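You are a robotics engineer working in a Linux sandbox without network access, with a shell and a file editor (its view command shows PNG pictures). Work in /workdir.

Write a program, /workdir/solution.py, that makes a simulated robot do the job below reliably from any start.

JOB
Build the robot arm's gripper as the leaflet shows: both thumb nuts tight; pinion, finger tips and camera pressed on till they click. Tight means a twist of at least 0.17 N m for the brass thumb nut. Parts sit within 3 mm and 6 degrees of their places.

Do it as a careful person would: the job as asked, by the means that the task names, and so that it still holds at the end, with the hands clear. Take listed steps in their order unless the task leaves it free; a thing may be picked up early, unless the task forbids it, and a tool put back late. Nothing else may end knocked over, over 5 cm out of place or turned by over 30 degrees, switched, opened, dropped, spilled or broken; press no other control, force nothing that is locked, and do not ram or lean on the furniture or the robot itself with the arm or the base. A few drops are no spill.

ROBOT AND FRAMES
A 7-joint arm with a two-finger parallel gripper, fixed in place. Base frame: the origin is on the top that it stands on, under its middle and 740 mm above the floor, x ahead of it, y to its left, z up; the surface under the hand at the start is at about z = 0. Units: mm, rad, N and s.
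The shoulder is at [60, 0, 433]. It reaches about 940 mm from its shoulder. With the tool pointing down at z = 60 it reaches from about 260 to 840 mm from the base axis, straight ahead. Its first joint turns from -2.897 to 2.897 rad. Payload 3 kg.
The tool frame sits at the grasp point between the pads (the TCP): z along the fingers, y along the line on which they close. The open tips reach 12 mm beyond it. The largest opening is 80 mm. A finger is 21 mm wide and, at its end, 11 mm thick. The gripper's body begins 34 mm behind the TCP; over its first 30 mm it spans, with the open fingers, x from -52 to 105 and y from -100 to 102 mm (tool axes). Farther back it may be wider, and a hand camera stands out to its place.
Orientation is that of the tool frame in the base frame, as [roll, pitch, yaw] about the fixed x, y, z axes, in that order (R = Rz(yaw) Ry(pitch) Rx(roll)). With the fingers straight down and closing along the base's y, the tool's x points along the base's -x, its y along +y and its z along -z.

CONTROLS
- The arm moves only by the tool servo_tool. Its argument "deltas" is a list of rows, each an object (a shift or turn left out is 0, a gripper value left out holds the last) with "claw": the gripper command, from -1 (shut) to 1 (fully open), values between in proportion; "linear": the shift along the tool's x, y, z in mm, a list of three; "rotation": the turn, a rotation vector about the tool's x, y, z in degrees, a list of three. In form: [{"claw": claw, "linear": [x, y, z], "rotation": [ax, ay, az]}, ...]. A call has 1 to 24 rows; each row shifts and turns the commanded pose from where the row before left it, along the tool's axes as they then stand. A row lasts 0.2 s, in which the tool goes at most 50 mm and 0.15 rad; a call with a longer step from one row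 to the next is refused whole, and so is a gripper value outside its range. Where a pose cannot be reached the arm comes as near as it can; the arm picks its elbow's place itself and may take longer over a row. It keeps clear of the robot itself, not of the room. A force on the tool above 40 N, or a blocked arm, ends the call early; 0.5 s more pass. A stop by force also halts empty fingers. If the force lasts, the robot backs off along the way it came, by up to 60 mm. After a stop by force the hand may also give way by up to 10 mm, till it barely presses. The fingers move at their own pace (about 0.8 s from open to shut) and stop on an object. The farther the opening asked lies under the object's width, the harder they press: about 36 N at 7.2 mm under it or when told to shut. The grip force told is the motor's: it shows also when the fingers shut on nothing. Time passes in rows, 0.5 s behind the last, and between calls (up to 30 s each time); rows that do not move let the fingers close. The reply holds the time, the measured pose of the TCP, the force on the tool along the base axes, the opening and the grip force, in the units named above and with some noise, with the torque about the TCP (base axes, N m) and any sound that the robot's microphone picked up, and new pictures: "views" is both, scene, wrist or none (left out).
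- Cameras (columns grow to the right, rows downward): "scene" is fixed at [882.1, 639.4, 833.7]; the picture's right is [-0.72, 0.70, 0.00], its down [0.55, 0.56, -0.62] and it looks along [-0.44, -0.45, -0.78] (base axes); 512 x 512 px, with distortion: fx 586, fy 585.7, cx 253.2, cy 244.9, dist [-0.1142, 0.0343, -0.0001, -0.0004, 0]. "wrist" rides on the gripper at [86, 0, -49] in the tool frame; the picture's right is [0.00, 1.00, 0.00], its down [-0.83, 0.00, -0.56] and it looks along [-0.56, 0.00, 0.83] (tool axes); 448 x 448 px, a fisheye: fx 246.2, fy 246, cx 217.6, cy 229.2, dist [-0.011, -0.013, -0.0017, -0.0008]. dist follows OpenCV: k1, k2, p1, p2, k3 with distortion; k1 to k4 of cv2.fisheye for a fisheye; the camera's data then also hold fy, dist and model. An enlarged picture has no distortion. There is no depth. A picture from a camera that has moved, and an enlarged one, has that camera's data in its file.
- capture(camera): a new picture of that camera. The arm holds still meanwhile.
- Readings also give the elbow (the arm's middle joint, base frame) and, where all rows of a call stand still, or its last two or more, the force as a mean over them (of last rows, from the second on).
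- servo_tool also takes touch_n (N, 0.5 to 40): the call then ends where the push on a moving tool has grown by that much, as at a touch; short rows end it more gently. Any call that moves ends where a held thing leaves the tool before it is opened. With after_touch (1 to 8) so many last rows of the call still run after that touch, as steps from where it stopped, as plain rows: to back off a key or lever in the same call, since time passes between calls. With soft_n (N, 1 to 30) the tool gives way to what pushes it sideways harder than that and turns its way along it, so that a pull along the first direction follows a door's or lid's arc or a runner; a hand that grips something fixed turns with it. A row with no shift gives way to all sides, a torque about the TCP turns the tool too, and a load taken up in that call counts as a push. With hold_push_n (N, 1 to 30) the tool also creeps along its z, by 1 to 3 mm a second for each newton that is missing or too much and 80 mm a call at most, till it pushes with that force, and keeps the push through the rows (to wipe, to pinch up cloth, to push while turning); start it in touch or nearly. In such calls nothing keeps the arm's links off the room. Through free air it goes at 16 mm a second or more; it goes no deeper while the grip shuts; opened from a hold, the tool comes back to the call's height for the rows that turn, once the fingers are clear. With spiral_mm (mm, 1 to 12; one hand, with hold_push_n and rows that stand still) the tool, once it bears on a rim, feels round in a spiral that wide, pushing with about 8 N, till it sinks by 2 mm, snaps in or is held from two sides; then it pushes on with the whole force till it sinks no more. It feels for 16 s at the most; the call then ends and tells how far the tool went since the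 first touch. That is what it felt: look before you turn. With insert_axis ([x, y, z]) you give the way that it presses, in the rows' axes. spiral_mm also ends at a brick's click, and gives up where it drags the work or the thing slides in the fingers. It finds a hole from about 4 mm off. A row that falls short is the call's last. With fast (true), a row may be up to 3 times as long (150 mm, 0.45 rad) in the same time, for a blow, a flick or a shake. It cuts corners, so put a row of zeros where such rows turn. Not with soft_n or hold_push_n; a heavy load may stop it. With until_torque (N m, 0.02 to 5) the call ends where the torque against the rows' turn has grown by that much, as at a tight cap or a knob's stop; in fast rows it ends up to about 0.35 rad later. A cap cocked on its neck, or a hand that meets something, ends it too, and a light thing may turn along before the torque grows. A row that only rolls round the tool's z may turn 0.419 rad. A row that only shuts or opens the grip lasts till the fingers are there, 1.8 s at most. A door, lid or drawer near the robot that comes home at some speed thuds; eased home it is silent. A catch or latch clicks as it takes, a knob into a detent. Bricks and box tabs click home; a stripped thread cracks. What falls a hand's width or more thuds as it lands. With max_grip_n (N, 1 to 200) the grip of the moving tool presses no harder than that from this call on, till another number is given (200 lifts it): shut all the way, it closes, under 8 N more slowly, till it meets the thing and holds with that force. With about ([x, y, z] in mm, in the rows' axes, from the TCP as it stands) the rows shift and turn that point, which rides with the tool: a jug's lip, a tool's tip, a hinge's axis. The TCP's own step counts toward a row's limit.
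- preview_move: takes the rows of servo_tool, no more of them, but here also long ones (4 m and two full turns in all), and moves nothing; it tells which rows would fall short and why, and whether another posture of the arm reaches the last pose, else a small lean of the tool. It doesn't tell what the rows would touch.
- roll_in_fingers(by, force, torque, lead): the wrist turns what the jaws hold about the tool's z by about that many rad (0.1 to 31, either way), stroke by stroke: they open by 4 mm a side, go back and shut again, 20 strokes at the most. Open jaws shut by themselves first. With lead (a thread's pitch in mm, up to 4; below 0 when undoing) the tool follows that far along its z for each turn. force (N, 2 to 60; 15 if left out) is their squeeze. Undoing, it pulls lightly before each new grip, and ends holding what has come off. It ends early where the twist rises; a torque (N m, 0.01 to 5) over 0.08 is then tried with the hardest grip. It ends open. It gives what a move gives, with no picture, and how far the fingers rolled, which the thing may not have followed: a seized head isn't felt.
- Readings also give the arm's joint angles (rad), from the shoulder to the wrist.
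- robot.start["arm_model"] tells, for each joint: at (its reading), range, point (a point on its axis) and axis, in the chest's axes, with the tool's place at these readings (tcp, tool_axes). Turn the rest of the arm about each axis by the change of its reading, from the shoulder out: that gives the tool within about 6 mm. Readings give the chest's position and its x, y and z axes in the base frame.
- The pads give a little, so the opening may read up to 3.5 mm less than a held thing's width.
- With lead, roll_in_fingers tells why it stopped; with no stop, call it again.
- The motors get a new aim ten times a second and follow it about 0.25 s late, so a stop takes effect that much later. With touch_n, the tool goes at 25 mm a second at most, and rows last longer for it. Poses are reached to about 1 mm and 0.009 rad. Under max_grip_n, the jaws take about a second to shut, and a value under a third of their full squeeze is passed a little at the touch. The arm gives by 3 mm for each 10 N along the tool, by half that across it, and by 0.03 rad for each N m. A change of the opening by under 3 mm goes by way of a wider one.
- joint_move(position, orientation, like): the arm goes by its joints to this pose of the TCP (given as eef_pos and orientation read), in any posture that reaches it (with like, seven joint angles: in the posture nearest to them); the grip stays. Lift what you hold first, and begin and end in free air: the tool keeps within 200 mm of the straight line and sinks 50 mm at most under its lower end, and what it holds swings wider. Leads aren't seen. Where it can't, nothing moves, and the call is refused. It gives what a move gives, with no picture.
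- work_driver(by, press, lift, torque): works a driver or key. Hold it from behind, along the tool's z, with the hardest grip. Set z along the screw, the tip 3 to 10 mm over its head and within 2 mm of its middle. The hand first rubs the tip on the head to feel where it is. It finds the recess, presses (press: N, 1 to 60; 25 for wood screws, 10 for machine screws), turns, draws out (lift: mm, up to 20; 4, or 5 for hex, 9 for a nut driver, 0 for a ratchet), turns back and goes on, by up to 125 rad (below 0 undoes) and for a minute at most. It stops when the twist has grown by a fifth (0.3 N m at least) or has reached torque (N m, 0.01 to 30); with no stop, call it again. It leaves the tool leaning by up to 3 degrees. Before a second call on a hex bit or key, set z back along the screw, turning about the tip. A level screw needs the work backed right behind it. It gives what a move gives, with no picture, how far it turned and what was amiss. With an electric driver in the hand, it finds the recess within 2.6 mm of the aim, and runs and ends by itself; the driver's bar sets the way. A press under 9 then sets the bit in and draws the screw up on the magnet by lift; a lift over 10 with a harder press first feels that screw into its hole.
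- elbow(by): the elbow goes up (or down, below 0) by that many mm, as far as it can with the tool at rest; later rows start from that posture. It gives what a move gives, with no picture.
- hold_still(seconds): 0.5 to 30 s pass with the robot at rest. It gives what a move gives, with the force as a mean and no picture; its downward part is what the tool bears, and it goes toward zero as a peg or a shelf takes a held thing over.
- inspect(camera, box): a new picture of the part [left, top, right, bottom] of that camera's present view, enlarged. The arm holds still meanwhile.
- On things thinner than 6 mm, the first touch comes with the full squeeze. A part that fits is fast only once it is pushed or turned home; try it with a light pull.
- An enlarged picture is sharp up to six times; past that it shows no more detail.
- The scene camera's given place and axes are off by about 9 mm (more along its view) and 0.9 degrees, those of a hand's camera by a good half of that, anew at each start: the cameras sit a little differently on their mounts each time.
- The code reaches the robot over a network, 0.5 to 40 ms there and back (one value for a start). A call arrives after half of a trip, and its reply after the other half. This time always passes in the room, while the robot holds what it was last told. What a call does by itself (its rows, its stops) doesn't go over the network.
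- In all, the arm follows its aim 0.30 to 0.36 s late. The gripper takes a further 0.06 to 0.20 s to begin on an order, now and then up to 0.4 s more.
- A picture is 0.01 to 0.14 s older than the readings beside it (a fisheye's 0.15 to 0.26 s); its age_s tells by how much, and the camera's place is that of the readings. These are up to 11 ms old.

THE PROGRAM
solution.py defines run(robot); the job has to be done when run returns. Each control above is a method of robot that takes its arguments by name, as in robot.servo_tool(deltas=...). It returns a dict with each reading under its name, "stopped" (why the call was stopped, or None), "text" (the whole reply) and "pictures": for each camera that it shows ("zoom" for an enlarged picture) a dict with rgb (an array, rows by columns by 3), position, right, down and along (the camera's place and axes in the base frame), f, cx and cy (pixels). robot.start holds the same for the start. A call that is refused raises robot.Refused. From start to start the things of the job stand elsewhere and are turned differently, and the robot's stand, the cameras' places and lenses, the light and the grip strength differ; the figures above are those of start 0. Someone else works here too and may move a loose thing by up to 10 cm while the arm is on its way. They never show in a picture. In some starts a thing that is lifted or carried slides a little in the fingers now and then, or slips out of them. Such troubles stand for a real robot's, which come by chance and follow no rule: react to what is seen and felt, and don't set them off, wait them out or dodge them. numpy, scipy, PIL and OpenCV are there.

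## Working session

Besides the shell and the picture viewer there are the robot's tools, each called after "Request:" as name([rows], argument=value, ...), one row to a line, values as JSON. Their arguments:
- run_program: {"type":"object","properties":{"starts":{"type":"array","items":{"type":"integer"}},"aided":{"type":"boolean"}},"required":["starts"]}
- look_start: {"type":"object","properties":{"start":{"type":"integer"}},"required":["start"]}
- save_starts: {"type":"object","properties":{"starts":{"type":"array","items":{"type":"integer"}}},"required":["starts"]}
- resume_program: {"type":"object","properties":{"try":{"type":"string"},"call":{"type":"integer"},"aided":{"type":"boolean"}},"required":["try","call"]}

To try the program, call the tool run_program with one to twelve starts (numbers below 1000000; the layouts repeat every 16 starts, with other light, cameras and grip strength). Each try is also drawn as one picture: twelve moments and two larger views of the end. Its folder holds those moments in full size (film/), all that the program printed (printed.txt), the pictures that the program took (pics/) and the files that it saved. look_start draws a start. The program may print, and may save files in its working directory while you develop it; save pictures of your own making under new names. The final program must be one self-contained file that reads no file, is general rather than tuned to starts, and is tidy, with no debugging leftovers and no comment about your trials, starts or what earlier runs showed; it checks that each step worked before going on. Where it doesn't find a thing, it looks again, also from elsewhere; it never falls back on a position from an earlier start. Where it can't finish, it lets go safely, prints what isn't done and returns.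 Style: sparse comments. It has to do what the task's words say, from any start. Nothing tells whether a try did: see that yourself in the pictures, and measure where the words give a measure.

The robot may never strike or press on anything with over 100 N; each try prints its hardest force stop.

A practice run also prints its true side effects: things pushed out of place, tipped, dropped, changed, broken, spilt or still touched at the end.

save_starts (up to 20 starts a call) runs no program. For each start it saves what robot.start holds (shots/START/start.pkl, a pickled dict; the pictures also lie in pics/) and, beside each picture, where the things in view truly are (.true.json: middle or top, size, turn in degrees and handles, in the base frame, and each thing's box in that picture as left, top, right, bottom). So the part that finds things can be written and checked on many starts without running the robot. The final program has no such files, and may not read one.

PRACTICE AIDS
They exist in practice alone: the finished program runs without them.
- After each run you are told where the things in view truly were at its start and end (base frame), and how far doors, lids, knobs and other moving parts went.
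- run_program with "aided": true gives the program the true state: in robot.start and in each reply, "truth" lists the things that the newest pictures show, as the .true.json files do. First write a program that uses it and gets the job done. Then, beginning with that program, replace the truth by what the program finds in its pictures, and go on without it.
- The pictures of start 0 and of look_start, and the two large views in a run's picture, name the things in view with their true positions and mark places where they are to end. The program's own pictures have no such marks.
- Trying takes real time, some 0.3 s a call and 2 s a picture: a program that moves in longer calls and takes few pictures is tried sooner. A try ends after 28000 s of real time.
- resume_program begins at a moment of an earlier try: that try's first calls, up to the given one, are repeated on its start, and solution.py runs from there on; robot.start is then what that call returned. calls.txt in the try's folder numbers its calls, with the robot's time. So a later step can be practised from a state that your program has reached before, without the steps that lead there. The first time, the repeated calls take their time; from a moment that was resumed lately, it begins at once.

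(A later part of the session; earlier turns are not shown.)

```bash
cd /workdir; cat dev/job1.py
```

```text
# ---------------------------------------------------------------- taking up and setting down

class Astray(Exception):
    """A part is not where, or not held how, it was taken to be."""


class Handler(Scout):
    def __init__(self, robot):
        super().__init__(robot)
        self.first_sight = self.held_width = None
        self.failed_grips = []

    def seat_for(self, kind):
        """The place that the next part of the kind goes to."""
        step = next(step for step in STEPS[len(self.room.fitted):] + STEPS if step.kind == kind)
        return self.room.housing.pose @ step.seat

    def pick(self, part, grip, opening):
        """Takes the part up; False if the hand cannot get to it."""
        arm = self.arm
        if any(np.allclose(part.pose @ grip.pose, T, atol=(0.1, 0.1, 0.1, 3)) for T in self.failed_grips):
            return False
        arm.grip(opening)
        if not self.travel(backed(part.pose @ grip.pose, grip.depth + 20)):
            return False
        self.confirm(part)
        T = part.pose @ grip.pose
        if arm.move(backed(T, grip.depth + 5), 5, touch_n=6):
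            arm.settle(backed(T, grip.depth + 5))
            arm.move(T, 5, touch_n=5)
        self.say('down')
        if np.linalg.norm((arm.pose - T)[:3, 3]) < 4:
            arm.grip(0)
        if not grip.width - 4 < arm.width < max(grip.width, grip.span) + 1.5:
            self.say('missed')
            arm.grip(opening)
            arm.move(backed(T, grip.depth + 20), 15)
            self.upset.add(part.kind)
            self.failed_grips.append(T)
            raise Astray(f'the fingers did not close on the {part.kind}')
        self.room.forget(part)
        self.held_width = min(arm.width, grip.width)
        self.size_up(part, grip)
        arm.move(shifted(backed(arm.aim, 15), 5 * UP), 10)
        self.check_hold()
        return True

    def confirm(self, part):
        """A last look at the part before the fingers go down on it."""
        view, hiding = self.arm.look(part.middle, part.radius + 12), self.room.blocks()
        if behind(view.pose[:3, 3], part.points[::10], hiding).mean() < 0.6:
            now = refine(view, part, hiding, (20, 12, 8, 5, 3, 3))
            DEBUG(close=view, part=now)
            say('close', (now.middle - part.middle)[:2].round(1), rotation_between(part.pose, now.pose)[2].round(3), round(now.score, 2))
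            if now.score < (0.5 if part.upright else 0.3) or np.linalg.norm(now.middle - part.middle) > 4:
                raise Astray(f'the {part.kind} is not where it was seen')
            part.pose = right_way_round([view], now).pose
            if part.pose is not now.pose:
                raise Astray(f'the {part.kind} lies the other way round')

    def size_up(self, part, grip):
        """Works out how the part sits in the fingers, which have centred it and turned it square."""
        arm = self.arm
        miss = inverse(arm.pose) @ part.pose @ grip.pose
        pitch = turn(rotation_between(np.eye(4), miss) * (0, 1, 0))
        self.grip, self.held = grip, Thing(part.kind, frame(miss[:3, 3] * (1, 0, 1), pitch) @ inverse(grip.square))
        if grip not in GRIPS[part.kind]:
            return
        view = self.look_at_held()
        seen = find_held(view, self.held, (3, 0.5, 0.1, 0.001, 0.001, 0.03))
        DEBUG(inhand=view, held=self.held, seen=seen, truth=list(TRUTH))
        say('held', (self.held.pose @ grip.square)[:3, 3].round(1), (seen.pose @ inverse(self.held.pose))[:3, 3].round(1), round(seen.score, 2), 'w', arm.width, round(grip.width, 1), true_in_hand(self))
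        pushed = (seen.pose @ inverse(self.held.pose))[0, 3]
        if seen.score > 0.5 and abs(pushed) > 1.3:
            self.held.pose[0, 3] += pushed
        self.first_sight = max(find_held(view, self.held, (3, 0.5, 3, 0.01, 0.08, 0.02)), seen, key=lambda fit: fit.score)

    def look_at_held(self):
        view = self.arm.look(apply(self.arm.pose, self.held.middle), self.held.radius + 10)
        alike = [thing for thing in self.room.things() if thing.kind == self.held.kind and view.depth(thing.points).min() > 20]
        view.hand += [(solid, thing.pose) for thing in alike for solid in SOLIDS[thing.kind]]
        return view

    def note_sliding(self):
        """Looks whether the part has slid in the fingers; False if its pose there is no longer known."""
        if not self.first_sight:
            return False
        view = self.look_at_held()
        slide, matched = find_slide(view, self.first_sight)
        moved = np.linalg.norm(apply(slide, self.held.points) - self.held.points, axis=1).max()
        DEBUG(inhand=view, held=self.first_sight, slide=slide, truth=list(TRUTH))
        say('slide', slide[:3, 3].round(1), rotation_between(np.eye(4), slide).round(3), round(moved, 1), round(self.first_sight.score, 2), round(matched, 2), true_in_hand(self), 'SLID' if moved > 1.2 or matched < 0.35 else '')
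        if moved > 1.2:
            self.held.pose, self.first_sight.pose = slide @ self.held.pose, slide @ self.first_sight.pose
        return matched > max(0.35, 0.55 * self.first_sight.score)

    def check_hold(self):
        """Notes where the part has fallen, or that it now hangs by a thinner end."""
        arm, kind = self.arm, self.held.kind
        if arm.width > self.held_width - 3.5 and not self.empty_handed():
            return
        arm.grip(0)
        if self.empty_handed():
            self.say('DROPPED')
            place, self.held = apply(arm.pose, self.held.middle), None
            points = self.room.points()
            floor = points[np.linalg.norm((points - place)[:, :2], axis=1) < 8, 2].max(initial=0)
            self.expect(Thing(kind, shifted(turned_poses(kind, place)[0], floor * UP)))
            raise Astray(f'the {kind} slipped out of the fingers')
        self.say('HANGS')
        self.held.pose = shifted(self.held.pose, (0, 0, max(4 - self.held.points[:, 2].min(), 0)))
        self.held_width, self.first_sight = arm.width, None
        self.upset.add(kind)

    def expect(self, part):
        """Notes a part that may have tumbled, to be looked for first and with care."""
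        part.score = 2.0
        self.room.loose.append(part)
        self.upset.add(part.kind)

    def carry(self, where, height):
        """Brings the held part to that height over its place; False if there is no way."""
        reached = self.travel(shifted(where @ inverse(self.held.pose), height * UP))
        self.check_hold()
        return reached

    def put_aside(self, lie=None, last_resort=()):
        """Sets the held part down on bare table, and tells where."""
        arm, part = self.arm, Thing(self.held.kind, self.arm.pose @ self.held.pose)
        grip = Grip(part.kind, self.grip.pose, inverse(self.held.pose))
        places = chain(islice(free_places(self.room, part, grip, self.seat_for(part.kind), lie), 8), last_resort)
        there = next((there for there in places if self.carry(there, 25)), None)
        if there is None:
            raise GiveUp(f'there is no place to set the {part.kind} down')
        arm.move(shifted(there @ inverse(self.held.pose), -8 * UP), 2.5, touch_n=3)
        self.say('set down')
        self.check_hold()
        arm.ease_off()
        arm.grip(self.grip.release(lie is not None))
        self.held, part.pose = None, there
        if lie is None:
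            self.room.loose.append(part)
        else:
            self.expect(part)
            self.room.tipped_at.append(part.middle)
        arm.move(backed(arm.aim, self.grip.depth + 20), 15)
        return there

    def shift(self, part):
        """Moves an awkwardly placed part into the open, or turns a toppled one toward upright; False if it is boxed in."""
        points, seat = self.room.points(without=part), self.seat_for(part.kind)
        ways = ((*way, None) for way in shifting_grips(points, part)) if part.upright else righting_grips(points, part)
        for grip, opening, lie in islice(ways, 15):
            say('shift', part.kind, grip.note)
            if next(free_places(self.room, part, grip, seat, lie), None) is not None and self.pick(part, grip, opening):
                if self.put_aside(lie, [part.pose]) is part.pose:
                    self.failed_grips.append(part.pose @ grip.pose)
                return True
        return False

    def make_room(self, part):
        """Moves away the nearest loose neighbour that can be moved; False if there is none."""
        surface_of = cKDTree(part.points)
        gaps = {other: surface_of.query(other.points)[0].min() for other in self.room.loose if other is not part}
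        for other in sorted(gaps, key=gaps.get)[:3]:
            neighbour = gaps[other] < 65 and self.measure(other)
            say('make room', other.kind, round(gaps[other]), bool(neighbour))
            if neighbour and self.shift(neighbour):
                return True
        return False


# ---------------------------------------------------------------- the job

CLICKING = ('pinion', 'tip', 'camera')
PITCH = 1.0  # mm a turn
TIGHT = 0.17  # N m


class Builder(Handler):
    def __init__(self, robot):
        super().__init__(robot)
        self.shortfalls = []

    def build(self):
        self.take_stock()
        say([(p.kind[:3], *p.middle[:2].round().astype(int).tolist()) for p in self.room.loose])
        self.clear_surroundings()
        for step in STEPS:
            self.fit(step)

    def clear_surroundings(self):
        """Moves parts off the housing that the growing assembly would shut in."""
        housing = self.room.housing
        for kind, index in {step.kind: index for index, step in enumerate(STEPS)}.items():
            points = np.concatenate([housing.points, *[Thing(s.kind, housing.pose @ s.seat).points for s in STEPS[:index]]])
            for part in [p for p in self.room.loose if p.kind == kind and np.linalg.norm(p.middle - housing.middle) < 160]:
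                if index and not any(shifting_grips(points, part, 0.7)):
                    try:
                        part = self.measure(part)
                        if part:
                            self.shift(part)
                    except Astray as trouble:
                        print(f'Making room: {trouble}.')

    def fit(self, step):
        seat = self.seat_for(step.kind)
        say('==', step.name, self.arm.reply['time'])
        troubled = False
        for _ in range(24):
            try:
                if self.held:
                    self.put_aside()
                part = self.locate(step.kind)
                if troubled and step.jaw:
                    troubled = not self.centre_jaw(step.jaw)
                grips = fitting_grips(self.room.points(without=part), part, seat, wrist_turn(self.arm.aim)) if part.upright else []
                for grip, opening, turned in grips[:3]:
                    if self.pick(part, grip, opening):
                        return self.install(step, turned)
                if not self.shift(part) and not self.make_room(part):
                    self.doubted.append(part)
                    self.failed_grips.clear()
                    raise Astray(f'the hand cannot get at the {part.kind}')
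            except Astray as trouble:
                print(f'{step.name.capitalize()}: {trouble}.')
                troubled = True
        raise GiveUp(f'the {step.name} could not be fitted')

    def install(self, step, seat):
        arm, room = self.arm, self.room
        if step.kind == 'nut':
            seat = seat @ flat(0, 0, 0, 2.8 - wrist_turn(seat @ inverse(self.held.pose)))
        top = max(thing.points[:, 2].max() for thing in (room.housing, *room.fitted))
        if not self.carry(seat, top + 14 - seat[2, 3]):
            raise Astray('the hand cannot bring it to its place')
        if not any(self.insert(step, seat) for _ in range(3)):
            self.upset.add(step.kind)
            raise Astray('it does not go in')
        home, self.held = seat @ inverse(self.held.pose), None
        if step.kind == 'nut':
            self.screw_down(step, np.r_[seat[:2, 3], home[2, 3]])
        arm.grip(self.grip.width + 6)
        arm.move(raised(arm.aim, top + 45), 15)
        part = Thing(step.kind, seat)
        seen = self.glance(part)
        if step.kind in ('jaw', 'tip') and abs(apply(inverse(seat), seen.pose[:3, 3])[0]) > 2:
            self.centre_jaw(np.sign(step.seat[0, 3]))
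            seen = self.glance(part)
        if step.kind in CLICKING and not arm.clicked:
            self.expect(part)
            raise Astray('its catch has let go')
        if not self.is_seated(part, seen):
            self.upset.add(step.kind)
            raise Astray('it is not seen in its place')
        room.fitted.append(part)

    def insert(self, step, seat):
        """Lowers the held part onto its guide and presses it home; False, with the part lifted off, if it sticks."""
        arm = self.arm
        arm.move(shifted(seat @ inverse(self.held.pose), (step.entry + 8) * UP), 15, rest=2, touch_n=8)
        self.check_hold()
        known = self.note_sliding()
        P = seat @ inverse(self.held.pose)
        space = clearance(shifted(P, 1.5 * UP), hand_blocks(self.grip.width + 6), self.room.points())
        if not known or np.linalg.norm(lean_of(P)) > 0.12 or space < 0.3:
            raise Astray('it does not sit right in the fingers')
        over = shifted(P, (step.entry + 4) * UP)
        arm.settle(over)
        arm.clicked = False
        arm.move(shifted(P, -1.5 * UP), 3, touch_n=4)
        self.say('in')
        self.check_hold()
        arm.press(5)
        self.say(f'pressed, left {(arm.pose - P)[2, 3]:.1f}')
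        if (arm.pose - P)[2, 3] > step.entry - 2.5 and step.kind != 'pinion':
            arm.press(10, spiral_mm=3)
            self.say(f'SPIRAL, left {(arm.pose - P)[2, 3]:.1f}')
        if step.kind != 'nut' and not arm.clicked and (arm.pose - P)[2, 3] > 1.5:
            arm.press(10, rows=12)
            self.say(f'pressed 10, left {(arm.pose - P)[2, 3]:.1f}')
        left = (arm.pose - P)[2, 3]
        arm.ease_off()
        self.check_hold()
        if self.click_home(P) if step.kind in CLICKING else left < (step.entry - 2.5 if step.kind == 'nut' else 2):
            return True
        arm.move(raised(arm.aim, over[2, 3] + 4), 5, touch_n=15)
        return False

    def click_home(self, P):
        """Pushes the held part home briskly till its catch is heard to take, and lets go if the catch then holds."""
        arm = self.arm
        for _ in range(7):
            if arm.clicked:
                arm.grip(self.grip.width + 6)
                self.say('let go')
                if arm.clicked:
                    return True
                arm.grip(0)
            if (arm.pose - P)[2, 3] > 3:
                break
            arm.move(shifted(arm.aim, 4.5 * UP), 3, rest=2)
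            arm.move(shifted(arm.aim, -7.5 * UP), 3, rest=2)
            self.say('brisk')
            arm.ease_off()
        return arm.clicked

    def screw_down(self, step, home):
        """Runs the nut down, stroke by stroke, with a light grip that slips once it bears; then tightens it."""
        arm = self.arm
        first, last = arm.chain.limits[:, 6] + (0.3, -0.25)
        place, peaks = np.r_[home[:2], arm.pose[2, 3]], []
        for _ in range(20):
            arm.grip(0, 10)
            if arm.width < self.held_width - 4.5:
                self.upset.add(step.kind)
                raise Astray('it has left its stud')
            place[2] = max(place[2] - PITCH * (last - arm.angles[6]) / (2 * np.pi), home[2])
            arm.spin(last, place)
            bears = arm.twist > 0.06 and place[2] < home[2] + 2
            self.say(f'stroke {arm.twist:.2f}')
            arm.grip(self.grip.width + 6)
            arm.spin(first, place)
            if bears or place[2] == home[2]:
                peaks.append(self.tighten(place))
                if peaks[-1] > TIGHT + 0.015:
                    return
                if sum(peak > 0.12 for peak in peaks) > 2:
                    self.shortfalls.append(f'The {step.name} is tight only to about {max(peaks):.2f} N m.')
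                    return
        raise GiveUp(f'the {step.name} does not run down')

    def tighten(self, place):
        """Turns on with a firm grip till the nut is well tight or the fingers slip; the highest twist felt."""
        arm, twists, peak = self.arm, [], 0.0
        arm.grip(0, 32)
        while len(twists) < (24 if peak > 0.08 else 10) and peak < TIGHT + 0.07:
            arm.spin(arm.angles[6] + 0.06, place)
            twists.append(arm.twist)
            peak = max(peak, sum(twists[-3:]) / 3)
        self.say(f'tight {peak:.3f} {arm.reply["grasp_force"]} {twists}')
        arm.grip(self.grip.width + 6)
        return peak

    def centre_jaw(self, side):
        """Slides a jaw along its track to its place, with the fingers shut on its post; False if there is no room."""
        arm = self.arm
        poses = [self.room.housing.pose @ frame((side * JAW_POST, 0, POST_TOP + 18.5), down(yaw)) for yaw in (np.pi / 2, -np.pi / 2)]
        arm.grip(30)
        for T in sorted(poses, key=lambda T: abs(wrist_turn(T) - wrist_turn(arm.aim))):
            if in_reach(T) and self.gauge()(T) > 1 and self.travel(backed(T, 50)):
                arm.settle(backed(T, 38))
                reached = arm.move(T, 5, touch_n=5)
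                if reached:
                    arm.grip(0)
                    arm.settle(T)
                    self.say('CENTRED')
                    arm.grip(30)
                arm.move(backed(T, 55), 15)
                return reached
        return False

    def glance(self, part):
        """The part as one picture shows it near its place."""
        view = self.arm.look(part.middle, part.radius + 15)
        seen = refine(view, part, [block for thing in self.room.fitted for block in thing.blocks], (12, 8, 5, 3, 3))
        DEBUG(after=view, fixed=[seen])
        say('seated', (seen.middle - part.middle)[:2].round(1), rotation_between(part.pose, seen.pose)[2].round(3), round(seen.score, 2), true_on_housing(self, part))
        return right_way_round([view], seen)

    def is_seated(self, part, seen):
        """Whether the part shows in its place: at a glance, or else from several sides."""
        if part.kind == 'nut' or seen.score > 0.4 and seen.coincides(part):
            return True
        self.room.loose.append(part)
        seen = self.examine(part)
        if seen and seen.coincides(part):
            self.room.forget(seen)
            return True
        return False

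    def withdraw(self):
        """Sets down what is still held and takes the hand clear of the work."""
        arm = self.arm
        if self.held:
            with suppress(GiveUp, Astray):
                self.put_aside()
        if self.held:
            arm.move(shifted(arm.aim, -arm.pose[2, 3] * UP), 5, touch_n=3)
            arm.grip(self.grip.width + 12)
            self.held = None
            arm.move(backed(arm.aim, 40), 5, touch_n=10)
        with suppress(GiveUp):
            if not self.travel(raised(arm.aim, 220)):
                arm.move(backed(arm.aim, 40), 5, touch_n=10)


def run(robot):
    builder = Builder(robot)
    try:
        builder.build()
    except (GiveUp, robot.Refused) as why:
        print(f'Stopped: {why}.')
    builder.withdraw()
    left = [step.name for step in STEPS[len(builder.room.fitted):]]
    if left:
        builder.shortfalls.append(f'Not fitted: {", ".join(left)}.')
    print(' '.join(builder.shortfalls) or 'The gripper is built.')
```

```bash
cd /workdir; cat dev/job0.py; sed -n 108p runs/075_start559/say.txt | cut -c1-600
```

```text
# ---------------------------------------------------------------- getting about and looking

RANGE_BIAS = 0.6  # mm by which the housing's outline reads too far


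class GiveUp(Exception):
    pass


class Scout:
    """Moves the hand about the room and keeps track of where things are."""

    def __init__(self, robot):
        self.robot = robot
        self.arm = Arm(robot)
        self.room = Room()
        self.table = None
        self.held = self.grip = None
        self.doubted = []
        self.upset = set()

    def empty_handed(self):
        return self.arm.width < 1.2

    def gauge(self):
        """A function that tells how much room the hand and its load have at a pose."""
        blocks, points = hand_blocks(self.arm.width), self.room.points()
        if not self.held:
            return lambda T: clearance(T, blocks, points)
        load, tree = self.held.points[::3], cKDTree(points)
        return lambda T: min(clearance(T, blocks, points), apply(T, load)[:, 2].min(),
                             tree.query(apply(T, load), distance_upper_bound=20)[0].min() - 2)

    def travel(self, goal):
        """Goes to goal by the lowest clear way; False if there is none."""
        arm, room_at = self.arm, self.gauge()
        if room_at(goal) < 1:
            return False

        def is_clear(first, last):
            shares = np.linspace(0, 1, int(np.abs(last - first) @ (50, 50, 30, 30, 15, 20, 8)) + 3)[1:]
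            return all(room_at(arm.chain.forward(first + u * (last - first))[0]) > 9 for u in shares)

        near = np.linalg.norm((goal - arm.aim)[:2, 3]) < 40
        swing = arm.swing_loaded if self.held else arm.swing
        for height in (0 if near else 110, 130, 160, 200, 85, 260, 330):
            leave, arrive = way_up(arm.aim, height, room_at, goal), way_up(goal, height, room_at, arm.aim)
            first = arm.angles if np.allclose(leave[-1], arm.aim) else arm.chain.posture(leave[-1])
            last = arm.chain.posture(arrive[-1])
            if first is not None and last is not None and is_clear(first, last):
                free = arm.along(leave) or not arm.reply['stopped']
                if free and is_clear(arm.angles, last) and swing(arrive[-1], last) and arm.along(arrive[::-1]):
                    return True
                if arm.bumped:
                    raise GiveUp('the hand met something on its way')
                if self.held and self.empty_handed():
                    break
        return False

    def viewpoints(self, target, height, slants, suits):
        """Poses from which the camera sees the target, the handiest first."""
        turns = np.r_[wrist_turn(self.arm.aim), np.linspace(-1.57, 3.14, 7)]
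        options = []
        for slant in slants:
            for side in np.arange(8 if slant else 1) * np.pi / 4:
                eye = target + height * np.array([np.tan(slant) * np.cos(side), np.tan(slant) * np.sin(side), 1])
                if not suits(unit(target - eye)):
                    continue
                for wrist, lean in product(turns, (0, -0.45) if slant > 0.6 else (0,)):
                    axes = down(wrist + np.pi + bearing(eye)) @ turn((0, lean, 0))
                    T = frame(eye - axes @ self.arm.mount[:3, 3], axes)
                    column, row = self.arm.pixel_of(target, T)[0]
                    if 130 < column < 310 and 60 < row < 230 and in_reach(T):
                        effort = np.linalg.norm((T - self.arm.aim)[:3, 3]) + 90 * abs(wrist_turn(T) - turns[0])
                        options.append((effort + 500 * slant + abs(column - 218), len(options), eye, T))
        return [(eye, T) for _, _, eye, T in sorted(options)]

    def go_and_look(self, target, half, height, slants=(0, 0.3, 0.55, 0.75, 0.9), suits=lambda way: True, part=None):
        """A picture of the target from the best place that the hand can get to, or None."""
        options = self.viewpoints(target, height, slants, suits)
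        if part:
            options.sort(key=lambda option: round(5 * behind(option[0], part.points[::20], self.room.blocks()).mean()))
        room_at = self.gauge()
        free = (T for _, T in options if room_at(T) > 10)
        for T in islice(free, 8):
            if self.travel(T):
                return self.arm.look(target, half)
        return None

    def sight_work(self):
        """Housing and leaflet, roughly. Where the scene camera leaves doubt, the hand looks all round from high up."""
        arm = self.arm
        best = sighting(View(self.robot.start['pictures']['scene']))
        for wrist in (-1.2, 0.2, 1.6, 3.0, 0.8) if best[0] < 0.7 else ():
            views = arm.look(arm.pose[:3, 3], 1000), View(self.robot.capture(camera='scene')['pictures']['scene'])
            best = max(best, *map(sighting, views), key=lambda seen: seen[0])
            say('sighting', round(best[0], 2), best[1] and (best[1].pose[:2, 3].round(), best[2].pose[:2, 3].round()), arm.pose[:3, 3].round())
            place = (best[1].pose if best[0] > 0.55 else arm.aim)[:2, 3]
            way = min(bearing(place), MAST_BEARING - 0.5)
            out = min(np.linalg.norm(place - SHOULDER[:2]), 450)
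            self.travel(frame(SHOULDER + (out * np.cos(way), out * np.sin(way), -50), down(wrist + np.pi + way)))
        if best[0] < 0.6:
            raise GiveUp('the housing and the leaflet were not found')
        return best[1:]

    def take_stock(self):
        """Finds housing and leaflet, then measures them and the loose parts with the hand's camera."""
        rough, leaflet = self.sight_work()
        self.room.fixed += [rough, leaflet]
        if not any(self.calibrate(rough, *where) for where in ((250, (0, 0.3, 0.55)), (280, (0.3, 0.55)), (210, (0.55, 0.3)))):
            raise GiveUp('the housing could not be measured')
        rough.pose = rough.pose @ flat(0, 0, 0, np.pi * (rough.pose[:3, 0] @ self.room.housing.pose[:3, 0] < 0))
        error = self.room.housing.pose @ inverse(rough.pose)
        housing, leaflet.pose = self.room.housing, error @ leaflet.pose
        back = apply(inverse(housing.pose), leaflet.pose[:3, 3])[1]
        wall = Thing('wall', housing.pose @ flat(0, back, 0, np.pi * (back > 0)))
        self.room.fixed[1:] = [housing, Thing('peg', housing.pose), leaflet, wall]
        views = self.survey()
        leaflet.pose = refine_leaflet(views, self.table, leaflet)
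        say('leaflet', apply(leaflet.pose @ inverse(LEAFLET_LEAN), (0, -96.5, 0)).round(), np.degrees(yaw_of(leaflet.pose)).round(1))

    def calibrate(self, rough, height, slants):
        """Fits the housing's place and the camera's mount together, from all round; False if that fails."""
        arm = self.arm
        first = self.go_and_look(rough.pose[:3, 3] + 30 * UP, 200, height, slants)
        self.table = first and table_tint(first)
        housing = first and find_housing(first, self.table)
        if not housing:
            return False
        housing = refine(first, housing)
        place, views = housing.pose[:3, 3], [first]
        stations = [(-1.5, -40, 0, 150, 0), (-1.5, 50, 50, 140, 0), (0, -20, -50, 140, 0), (0, -10, 0, 150, 0.3),
                    (1.6, -30, 0, 150, 0), (3.0, 10, 40, 140, -0.3), (3.0, -50, -30, 150, 0)]
        for wrist, back, side, above, tilt in stations if wrist_turn(arm.aim) < 0.8 else stations[::-1]:
            axes = down(wrist + np.pi + bearing(place))
            if self.travel(frame(place + axes @ (back, side, -above), axes @ turn((0, tilt, 0)))):
                views.append(arm.look(place + 30 * UP, 90))
        mount = arm.mount

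        def scene(x):
            for view in views:
                view.pose = view.tool @ mount @ frame(x[4:7], turn(x[7:]))
            return [showing(view, 'housing', flat(*x[:4])) for view in views]

        either_end = [np.r_[place[:2], 0, yaw_of(housing.pose) + a, np.zeros(6)] for a in (0, np.pi)]
        spread = (8, 8, 0.5, 0.05, 6, 6, 10, 0.015, 0.015, 0.015)
        DEBUG(views=views, housing=housing, mount=mount)
        x, matched, _ = max((fit_edges(scene, start, spread, (50, 35, 25, 16, 10, 6, 4, 3, 3)) for start in either_end),
                            key=lambda fit: fit[1])
        say('calibration', x.round(3), matched)
        if matched < 0.75:
            return False
        self.room.housing = Thing('housing', flat(*x[:4]))
        arm.mount = frame((0, 0, RANGE_BIAS)) @ mount @ frame(x[4:7], turn(x[7:]))
        return True

    def note_parts(self, view):
        """Replaces what is known of the loose parts in view by what the picture shows."""
        self.table = table_tint(view, self.table)
        hiding = self.room.blocks() + view.hand
        seen = spot(view, self.table, hiding)
        self.room.bare |= ground_map(view, colour_masks(view, self.table)['table']) > 0.5
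        DEBUG(survey=view, fixed=self.room.fixed + self.room.fitted, parts=seen)

        def grade(part):
            """How well the picture shows a part at that place."""
            pixels = view.project(part.points[::20])
            inside = ((pixels > 5) & (pixels < len(view.rgb) - 5)).all(1).mean()
            way = view.pose[:3, 3] - part.middle
            return (inside * (1 - behind(view.pose[:3, 3], part.points[::20], hiding).mean())) ** 3 * view.focal[0] * way[2] / (way @ way)

        for part in seen:
            part.grade = grade(part)
        kept = [old for old in self.room.loose if grade(old) < max(0.6 * old.grade, 0.2)]
        fresh = [new for new in seen if new.grade > 0.2 and self.room.holds(new.middle) and not any(new.overlaps(old) for old in kept)]
        self.room.loose = kept + fresh
        return fresh

    def survey(self):
        """Pictures of the table on both sides of the housing."""
        views = []
        for out in (1, 0, -1):
            towards = self.room.housing.pose[:3, 0] * out
            view = self.go_and_look(self.room.housing.pose[:3, 3] + 260 * towards, 300, 290,
                                    (0.3, 0.55) if out else (0, 0.3), lambda way: way @ towards >= 0)
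            if view:
                self.note_parts(view)
                views.append(view)
        return views

    def comb(self, start):
        """Yields pictures of the table, patch by patch from start outward, till all within reach has been seen."""
        places = GROUND[::8, ::8][ndimage.binary_closing(self.room.bare, iterations=10)[::8, ::8]] + 8 * UP
        places = places[[self.room.holds(place) and 130 < np.hypot(*(place - SHOULDER)[:2]) < 860 for place in places]]
        while len(places):
            target = places[np.argmin(np.linalg.norm(places - start, axis=1))]
            view, gaps = self.go_and_look(target, 300, 260), np.linalg.norm(places - target, axis=1)
            seen = gaps < 60
            if view:
                eye = view.pose[:3, 3]
                central = view.depth(places) > 0.7 * np.linalg.norm(places - eye, axis=1)
                seen |= (gaps < 170) & central & ~behind(eye, places, self.room.blocks() + view.hand)
                yield view
            places = places[~seen]

    def look_closer(self, part, needed=0.8):
        """The part as measured from close by, or None if it does not stand there."""
        view = self.go_and_look(part.middle, 100, 230, part=part)
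        self.room.forget(part)
        seen = [new for new in (self.note_parts(view) if view else ()) if new.kind == part.kind]
        for new in sorted(seen, key=lambda p: np.linalg.norm(p.middle - part.middle)):
            fitted = refine(view, new, self.room.blocks())
            say('located', part.kind, fitted.middle[:2].round(1), round(np.degrees(yaw_of(fitted.pose))), round(new.score, 2), round(fitted.score, 2))
            if fitted.score > (0.6 if part.kind in ('servo', 'bridge', 'nut') else needed):
                new.pose = right_way_round([view], fitted).pose
                return new
        return None

    def examine(self, part):
        """The part as measured from several sides, however it lies, or None if it is not there."""
        place, views = part.middle, []
        for height, alike, wanted in ((160, 0.78, 3), (240, 0.78, 2), (160, 0.92, 2), (240, 0.92, 2)):
            while len(views) < wanted:
                ways = [unit(place - view.pose[:3, 3]) for view in views]
                view = self.go_and_look(place, 85, height, (0.55, 0.75, 0.3), lambda way: all(way @ other < alike for other in ways), part)
                if not view:
                    break
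                views.append(view)
        self.room.loose = [other for other in self.room.loose if other.kind != part.kind or np.linalg.norm(other.middle - place) > 30]
        DEBUG(examine=views, part=part, others=self.room.things(), table=self.table, truth=list(TRUTH))
        found = len(views) > 1 and find_lying(views, self.table, part, self.room.things())
        if not found:
            say('examined', part.kind, 'nothing', len(views))
            return None
        say('examined', part.kind, found.middle.round(1), 'up', found.pose[:3, 2].round(2), 'low', found.points[:, 2].min().round(1), round(found.score, 2), len(views), near_truth(found.middle))
        self.room.loose = [other for other in self.room.loose if not other.overlaps(found)] + [found]
        return found

    def measure(self, part):
        first, second = (self.examine, self.look_closer) if part.kind in self.upset else (self.look_closer, self.examine)
        return first(part) or second(part) or self.look_closer(part, 0.65)

    def promise(self, part):
        doubts = sum(part.kind == other.kind and part.overlaps(other) for other in self.doubted)
        return part.score - np.linalg.norm(part.middle - self.room.housing.middle) / 1000 - 0.7 * doubts

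    def best_guess(self, kind):
        return max((part for part in self.room.loose if part.kind == kind and self.promise(part) > -1), key=self.promise, default=None)

    def locate(self, kind):
        """A loose part of the kind, measured from close by."""
        for view in chain([None], self.comb((self.best_guess(kind) or self.room.housing).middle)):
            if view:
                self.note_parts(view)
            for guess in islice(iter(lambda: self.best_guess(kind), None), 4):
                part = self.measure(guess)
                if part:
                    return part
                self.doubted.append(guess)
        part = self.examine(Thing(kind, shifted(self.room.housing.pose, RIM * UP)))
        if not part:
            raise GiveUp(f'no loose {kind} was found')
        return part
REFUSED joint_move {'position': [-25.4, 318.7, 122.15], 'like': [1.83, 0.28, -0.0, 2.88, 0.0, -0.02, -3.15], 'orientation': [3.14, 0.0, 1.84]} it found no way there; nothing moved
```

```bash
cd /workdir; cat dev/arm.py
```

```text
# ---------------------------------------------------------------- the arm's shape and reach

SHOULDER = np.array([60.0, 0.0, 433.0])
GIVE = 0.3  # mm per N along the tool
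MAST_BEARING = 1.86  # beyond it the forearm meets the mast


def down(yaw):
    c, s = np.cos(yaw), np.sin(yaw)
    return np.array([[c, s, 0], [s, -c, 0], [0, 0, -1.0]])


def backed(T, by):
    return shifted(T, -by * T[:3, 2])


def raised(T, height):
    return shifted(T, UP * max(height - T[2, 3], 0))


def lean_of(T):
    axis = np.cross(-UP, T[:3, 2])
    return unit(axis) * np.arctan2(np.linalg.norm(axis), -T[2, 2])


def bearing(place):
    return np.arctan2(place[1] - SHOULDER[1], place[0] - SHOULDER[0])


def wrist_turn(T):
    """How far the hand is turned on the arm, counted so that its blind sector is never crossed."""
    return wrap(yaw_of(turn(-lean_of(T)) @ T[:3, :3]) - np.pi - bearing(T[:3, 3]) - 0.785) + 0.785


def wrist_of(T):
    flange = T[:3, 3] - 207 * T[:3, 2]
    inward = np.cross(T[:3, 2], np.cross(SHOULDER - flange, T[:3, 2]))
    return flange + 88 * unit(inward)


def in_reach(T):
    wrist = wrist_of(T)
    span = np.linalg.norm(wrist - SHOULDER)
    if not (228 < span < 708 and -1.9 < wrist_turn(T) < 3.45 and bearing(wrist) < MAST_BEARING):
        return False
    slope = np.arccos((wrist - SHOULDER)[2] / span) + np.arccos((span ** 2 + 392.8 ** 2 - 326.6 ** 2) / (2 * span * 392.8)) + 0.212
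    inward, _, along = T[:3, 2] @ turn((0, 0, bearing(wrist))) @ turn((0, slope, 0))
    return inward > 0 or along > np.cos(0.5)


# The hand in the tool frame, as blocks (x0, x1, y0, y1, front) that reach back for good.
HAND_BODY = np.array([(-35, 35, -104, 104, -28), (-55, 0, -24, 24, -42.5), (-45, 0, -60, 60, -40), (-46, 0, -78, 78, -45),
                      (-52, 0, -72, 72, -52), (79, 103, -15, 15, -46), (0, 103, -15, 15, -57), (-55, 55, -45, 45, -95)])


def hand_blocks(opening):
    h = opening / 2
    fingers = [(-10.5, 10.5, *sorted((side * h, side * (h + thick))), front)
               for side in (-1, 1) for thick, front in ((11.5, 12), (23, -3.5), (28, -19.5))]
    return np.vstack([fingers, HAND_BODY])


def corners_of(blocks):
    return np.array([(x, y, front) for x0, x1, y0, y1, front in blocks for x in (x0, x1) for y in (y0, y1)])


def hand_solids(opening):
    """What shows of the hand in its own camera."""
    h = opening / 2
    fingers = [Solid([(x, side * y, z) for x in (-10.5, 10.5) for y, z in section])
               for side in (-1, 1) for section in (((h, 12), (h + 11.5, 12), (h, -9), (h + 12, -9)),
                                                   ((h + 7, -3), (h + 13, -3), (h + 12, -34), (h + 27, -34), (h + 27, -20)))]
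    return [*fingers, box(-32, 32, -102, 102, -100, -33)]


def line_between(A, B, step):
    """Poses on the straight way from A to B, one to a row."""
    shift, spin = (B - A)[:3, 3], rotation_between(A, B)
    rows = int(max(np.linalg.norm(shift) / step, np.linalg.norm(spin) / 0.13)) + 1
    return [frame(A[:3, 3] + u * shift, turn(u * spin) @ A[:3, :3]) for u in np.arange(1, rows + 1) / rows]


def lines_through(corners, step):
    return [T for A, B in zip(corners, corners[1:]) if not np.allclose(A, B) for T in line_between(A, B, step)]


def rows_through(start, poses):
    steps = [inverse(A) @ B for A, B in zip([start, *poses], poses)]
    return [{'linear': D[:3, 3].tolist(), 'rotation': Rotation.from_matrix(D[:3, :3]).as_rotvec(degrees=True).tolist()}
            for D in steps]


class Chain:
    """The arm's joints."""

    def __init__(self, start):
        model = start['arm_model']
        chest = frame(start['chest position'], np.array(start['chest axes']).T)
        self.zero, self.limits = np.array(model['at']), np.array(model['range']).T
        self.points, self.axes = apply(chest, model['point']), np.array(model['axis']) @ chest[:3, :3].T
        self.tool = chest @ frame(model['tcp'], np.array(model['tool_axes']).T)

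    def forward(self, angles):
        T, axes, points = np.eye(4), [], []
        for point, axis, R in zip(self.points, self.axes, turn(self.axes * (angles - self.zero)[:, None])):
            axes.append(T[:3, :3] @ axis)
            points.append(apply(T, point))
            T = T @ frame(point - R @ point, R)
        return T @ self.tool, np.array(axes), np.array(points)

    def posture(self, T):
        """Joint angles for the pose, with the elbow up and the forearm untwisted; None if out of reach."""
        angles = np.array([bearing(wrist_of(T)), 0.4, 0, 2.2, 0, 0.5, -wrist_turn(T)])
        freedom = np.diag([1, 1, 0.3, 1, 0.3, 1, 1])
        for _ in range(60):
            now, axes, points = self.forward(angles)
            miss = np.r_[(T - now)[:3, 3] / 300, rotation_between(now, T)]
            if np.linalg.norm(miss) < 1e-3:
                return angles
            J = np.vstack([np.cross(axes, now[:3, 3] - points).T / 300, axes.T])
            step = freedom @ J.T @ np.linalg.solve(J @ freedom @ J.T + 0.002 * np.eye(6), miss)
            angles = np.clip(angles + step / max(np.abs(step).max() / 0.3, 1), self.limits[0] + 0.04, self.limits[1] - 0.04)
        return None


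# ---------------------------------------------------------------- driving the arm

class Arm:
    def __init__(self, robot):
        self.robot = robot
        self.chain = Chain(robot.start)
        self.clicked = False
        self.note(robot.start)
        self.aim = self.pose.copy()
        self.lens = View(robot.start['pictures']['wrist'])
        self.mount = inverse(self.pose) @ self.lens.pose
        self.at_rest = True

    def note(self, reply):
        self.reply = reply
        self.pose = frame(reply['eef_pos'], Rotation.from_euler('xyz', reply['orientation']).as_matrix())
        self.angles = np.array(reply['joint angles'])
        self.width = reply['grip_width']
        self.force = np.array(reply.get('mean force', reply['contact_force']))
        self.twist = reply['moment'][2]
        for sound in re.findall(r'\b(snap|click|pop)\b', ' '.join(re.findall(r'heard:.*', reply['text']))):
            self.clicked = sound != 'pop'
        self.bumped = 'passed its limit' in (reply.get('stopped') or '')

    def follow(self, poses, **options):
        """Runs through the poses; False if the call was cut short or fell short."""
        rows = rows_through(self.aim, poses)
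        self.at_rest = False
        for first in range(0, len(rows), 24):
            self.note(self.robot.servo_tool(deltas=rows[first:first + 24], **options))
            text, miss = self.reply['text'], np.linalg.norm((poses[:first + 24][-1] - self.pose)[:3, 3])
            if self.reply['stopped'] or 'commanded pose' in text or miss > (2.5 if 'out of reach' in text else 15):
                self.aim = self.pose.copy()
                return False
        self.aim = poses[-1]
        return True

    def move(self, T, step=45.0, rest=0, **options):
        done = self.follow(line_between(self.aim, T, step) + [T] * rest, **options)
        self.at_rest = done and rest > 1
        return done

    def along(self, corners):
        """Goes in straight lines through the corners."""
        poses = lines_through(corners, 30)
        return not poses or self.follow(poses)

    def swing(self, T, angles):
        """Goes to T by the joints; False if that is refused or cut short."""
        try:
            self.note(self.robot.joint_move(position=T[:3, 3].tolist(), like=angles.tolist(),
                                            orientation=Rotation.from_matrix(T[:3, :3]).as_euler('xyz').tolist()))
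        except self.robot.Refused:
            return False
        self.at_rest = False
        self.aim = self.pose.copy() if self.reply['stopped'] else T
        return not self.reply['stopped']

    def swing_loaded(self, T, angles):
        """Swings in hops that tilt the load little, since joint_move leaves the direct way to keep it level."""
        for hop in np.linspace(self.angles, angles, 21)[1:-1]:
            P = self.chain.forward(hop)[0]
            if P[2, :3] @ self.aim[2, :3] < np.cos(0.3) and not self.swing(P, hop):
                return False
        return self.swing(T, angles)

    def spin(self, to, place):
        """Turns the last joint alone to that angle, ending with the TCP at place."""
        angles = np.r_[self.angles[:6], to]
        return self.swing(frame(place, down(yaw_of(self.pose) + self.angles[6] - to)), angles)

    def press(self, force, rows=6, **options):
        self.follow([self.aim] * rows, hold_push_n=force, **options)
        self.aim = backed(self.pose, -GIVE * abs(self.force[2]))

    def ease_off(self):
        """Takes the push off what the hand bears on, without pulling at it."""
        self.follow([self.aim] * 2)
        self.move(shifted(self.aim, GIVE * (self.force[2] - 1) * UP))
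        self.aim[2, 3] = self.pose[2, 3]

    def settle(self, T, within=0.4):
        """Goes to T and takes out what the arm misses it by."""
        self.move(T, 20, rest=2)
        for _ in range(3):
            miss, askew = (T - self.pose)[:3, 3], rotation_between(self.pose, T)
            if np.hypot(*miss[:2]) < within and np.linalg.norm(askew) < 0.012:
                break
            self.move(frame(self.aim[:3, 3] + 0.7 * miss, turn(0.6 * askew) @ self.aim[:3, :3]), rest=2)

    def grip(self, opening, force=200):
        self.note(self.robot.servo_tool(deltas=[{'claw': float(np.clip(opening / 40 - 1, -1, 1))}], max_grip_n=force))
        if 'commanded pose' in self.reply['text']:
            self.aim = self.pose.copy()

    def pixel_of(self, points, T):
        self.lens.pose = T @ self.mount
        return self.lens.project(points)

    def look(self, point, half):
        """An enlarged picture that spans `half` mm to each side of the point."""
        if not self.at_rest:
            self.note(self.robot.hold_still(seconds=0.5))
            self.at_rest = True
        centre = self.pixel_of(point, self.pose)[0]
        reach = max(np.arctan2(half, np.linalg.norm(point - self.lens.pose[:3, 3])) * self.lens.focal[0], 30)
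        if reach > 125:
            view = View(self.robot.capture(camera='wrist')['pictures']['wrist'])
        else:
            centre = np.clip(centre, reach, len(self.lens.rgb) - reach)
            box = [int(v) for v in (*(centre - reach), *(centre + reach))]
            view = View(self.robot.inspect(camera='wrist', box=box)['pictures']['zoom'])
        view.tool, view.pose = self.pose.copy(), self.pose @ self.mount
        view.hand = [(solid, view.tool) for solid in hand_solids(self.width)]
        return view


# ---------------------------------------------------------------- what stands about

class Room:
    def __init__(self):
        self.housing = None
        self.fixed = [Thing('stand', np.eye(4))]
        self.fitted = []
        self.loose = []
        self.tipped_at = []
        self.bare = np.zeros(GROUND.shape[:2], bool)

    def things(self, without=None):
        return [thing for thing in self.fixed + self.fitted + self.loose if thing is not without]

    def points(self, without=None):
        return np.concatenate([thing.points for thing in self.things(without)])

    def forget(self, part):
        self.loose = [other for other in self.loose if other is not part]

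    def blocks(self):
        return [block for thing in self.fixed + self.fitted if thing.kind != 'wall' for block in thing.blocks]

    def holds(self, place):
        """Whether the place lies within the work space round the housing."""
        wall = self.fixed[-1]
        return np.linalg.norm(place - self.housing.middle) < 560 and apply(inverse(wall.pose), place)[1] > -150


def clearance(T, blocks, points, most=15.0):
    """How far the hand at T, and the forearm, stay from the points and, but for the finger ends, from the table."""
    least = min(most, apply(T, corners_of(blocks[blocks[:, 4] < 12]))[:, 2].min())
    local = (points - T[:3, 3]) @ T[:3, :3]
    local = local[(np.abs(local[:, 0] - 20) < 90 + most) & (np.abs(local[:, 1]) < 104 + most) & (local[:, 2] < blocks[:, 4].max() + most)]
    for x0, x1, y0, y1, front in blocks:
        x, y, z = local[local[:, 2] < front + least].T
        if len(x):
            gaps = np.maximum([np.abs(x - (x0 + x1) / 2) - (x1 - x0) / 2, np.abs(y - (y0 + y1) / 2) - (y1 - y0) / 2, z - front], 0)
            least = min(least, np.sqrt((gaps ** 2).sum(0).min()))
    wrist, flange = wrist_of(T), T[:3, 3] - 207 * T[:3, 2]
    bulge = 0.8 * np.cross(T[:3, 2], wrist - flange)  # the forearm's side, which dips when the hand leans across
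    bulge *= bulge[2] < -20
    high = points[points[:, 2] > wrist[2] + bulge[2] - 90]
    for joint, radius in ((wrist, 72), (0.8 * wrist + 0.2 * SHOULDER, 72), (flange, 60), (wrist + bulge, 62)):
        least = min(least, np.linalg.norm(high - joint, axis=1).min(initial=np.inf) - radius)
    return least


def way_up(T, height, room_at, toward):
    """The corners of a clear way from T to that height, giving way toward a pose where it must; T alone if there is none."""
    least = min(10.0, room_at(T) - 1.5)
    outward, across, _ = turn((0, 0, bearing(T[:3, 3]))).T
    moves = [*[(12 * way, np.eye(3)) for way in (UP, -T[:3, 2], outward, -outward, across, -across)],
             *[(0, turn(way)) for way in (0.08 * across, -0.08 * across, 0.15 * UP, -0.15 * UP)]]
    queue, visited = [(0, (), [T])], set()
    while queue and len(visited) < 1000:
        _, taken, poses = heappop(queue)
        P = poses[-1]
        cell = (*np.round((P - T)[:3, 3] / 8), *np.round(rotation_between(T, P) * 15))
        if cell not in visited and (not taken or in_reach(P) and room_at(P) > least):
            if P[2, 3] >= height:
                return [pose for pose, before, after in zip(poses, (-1, *taken), (*taken, -2)) if before != after]
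            for k, (shift, spin) in enumerate(moves):
                Q = frame(P[:3, 3] + shift, spin @ P[:3, :3])
                left = (height - Q[2, 3]) / 4 + np.linalg.norm((toward - Q)[:2, 3]) / 7
                heappush(queue, (len(taken) + left, (*taken, k), [*poses, Q]))
        visited.add(cell)
    return [T]
```

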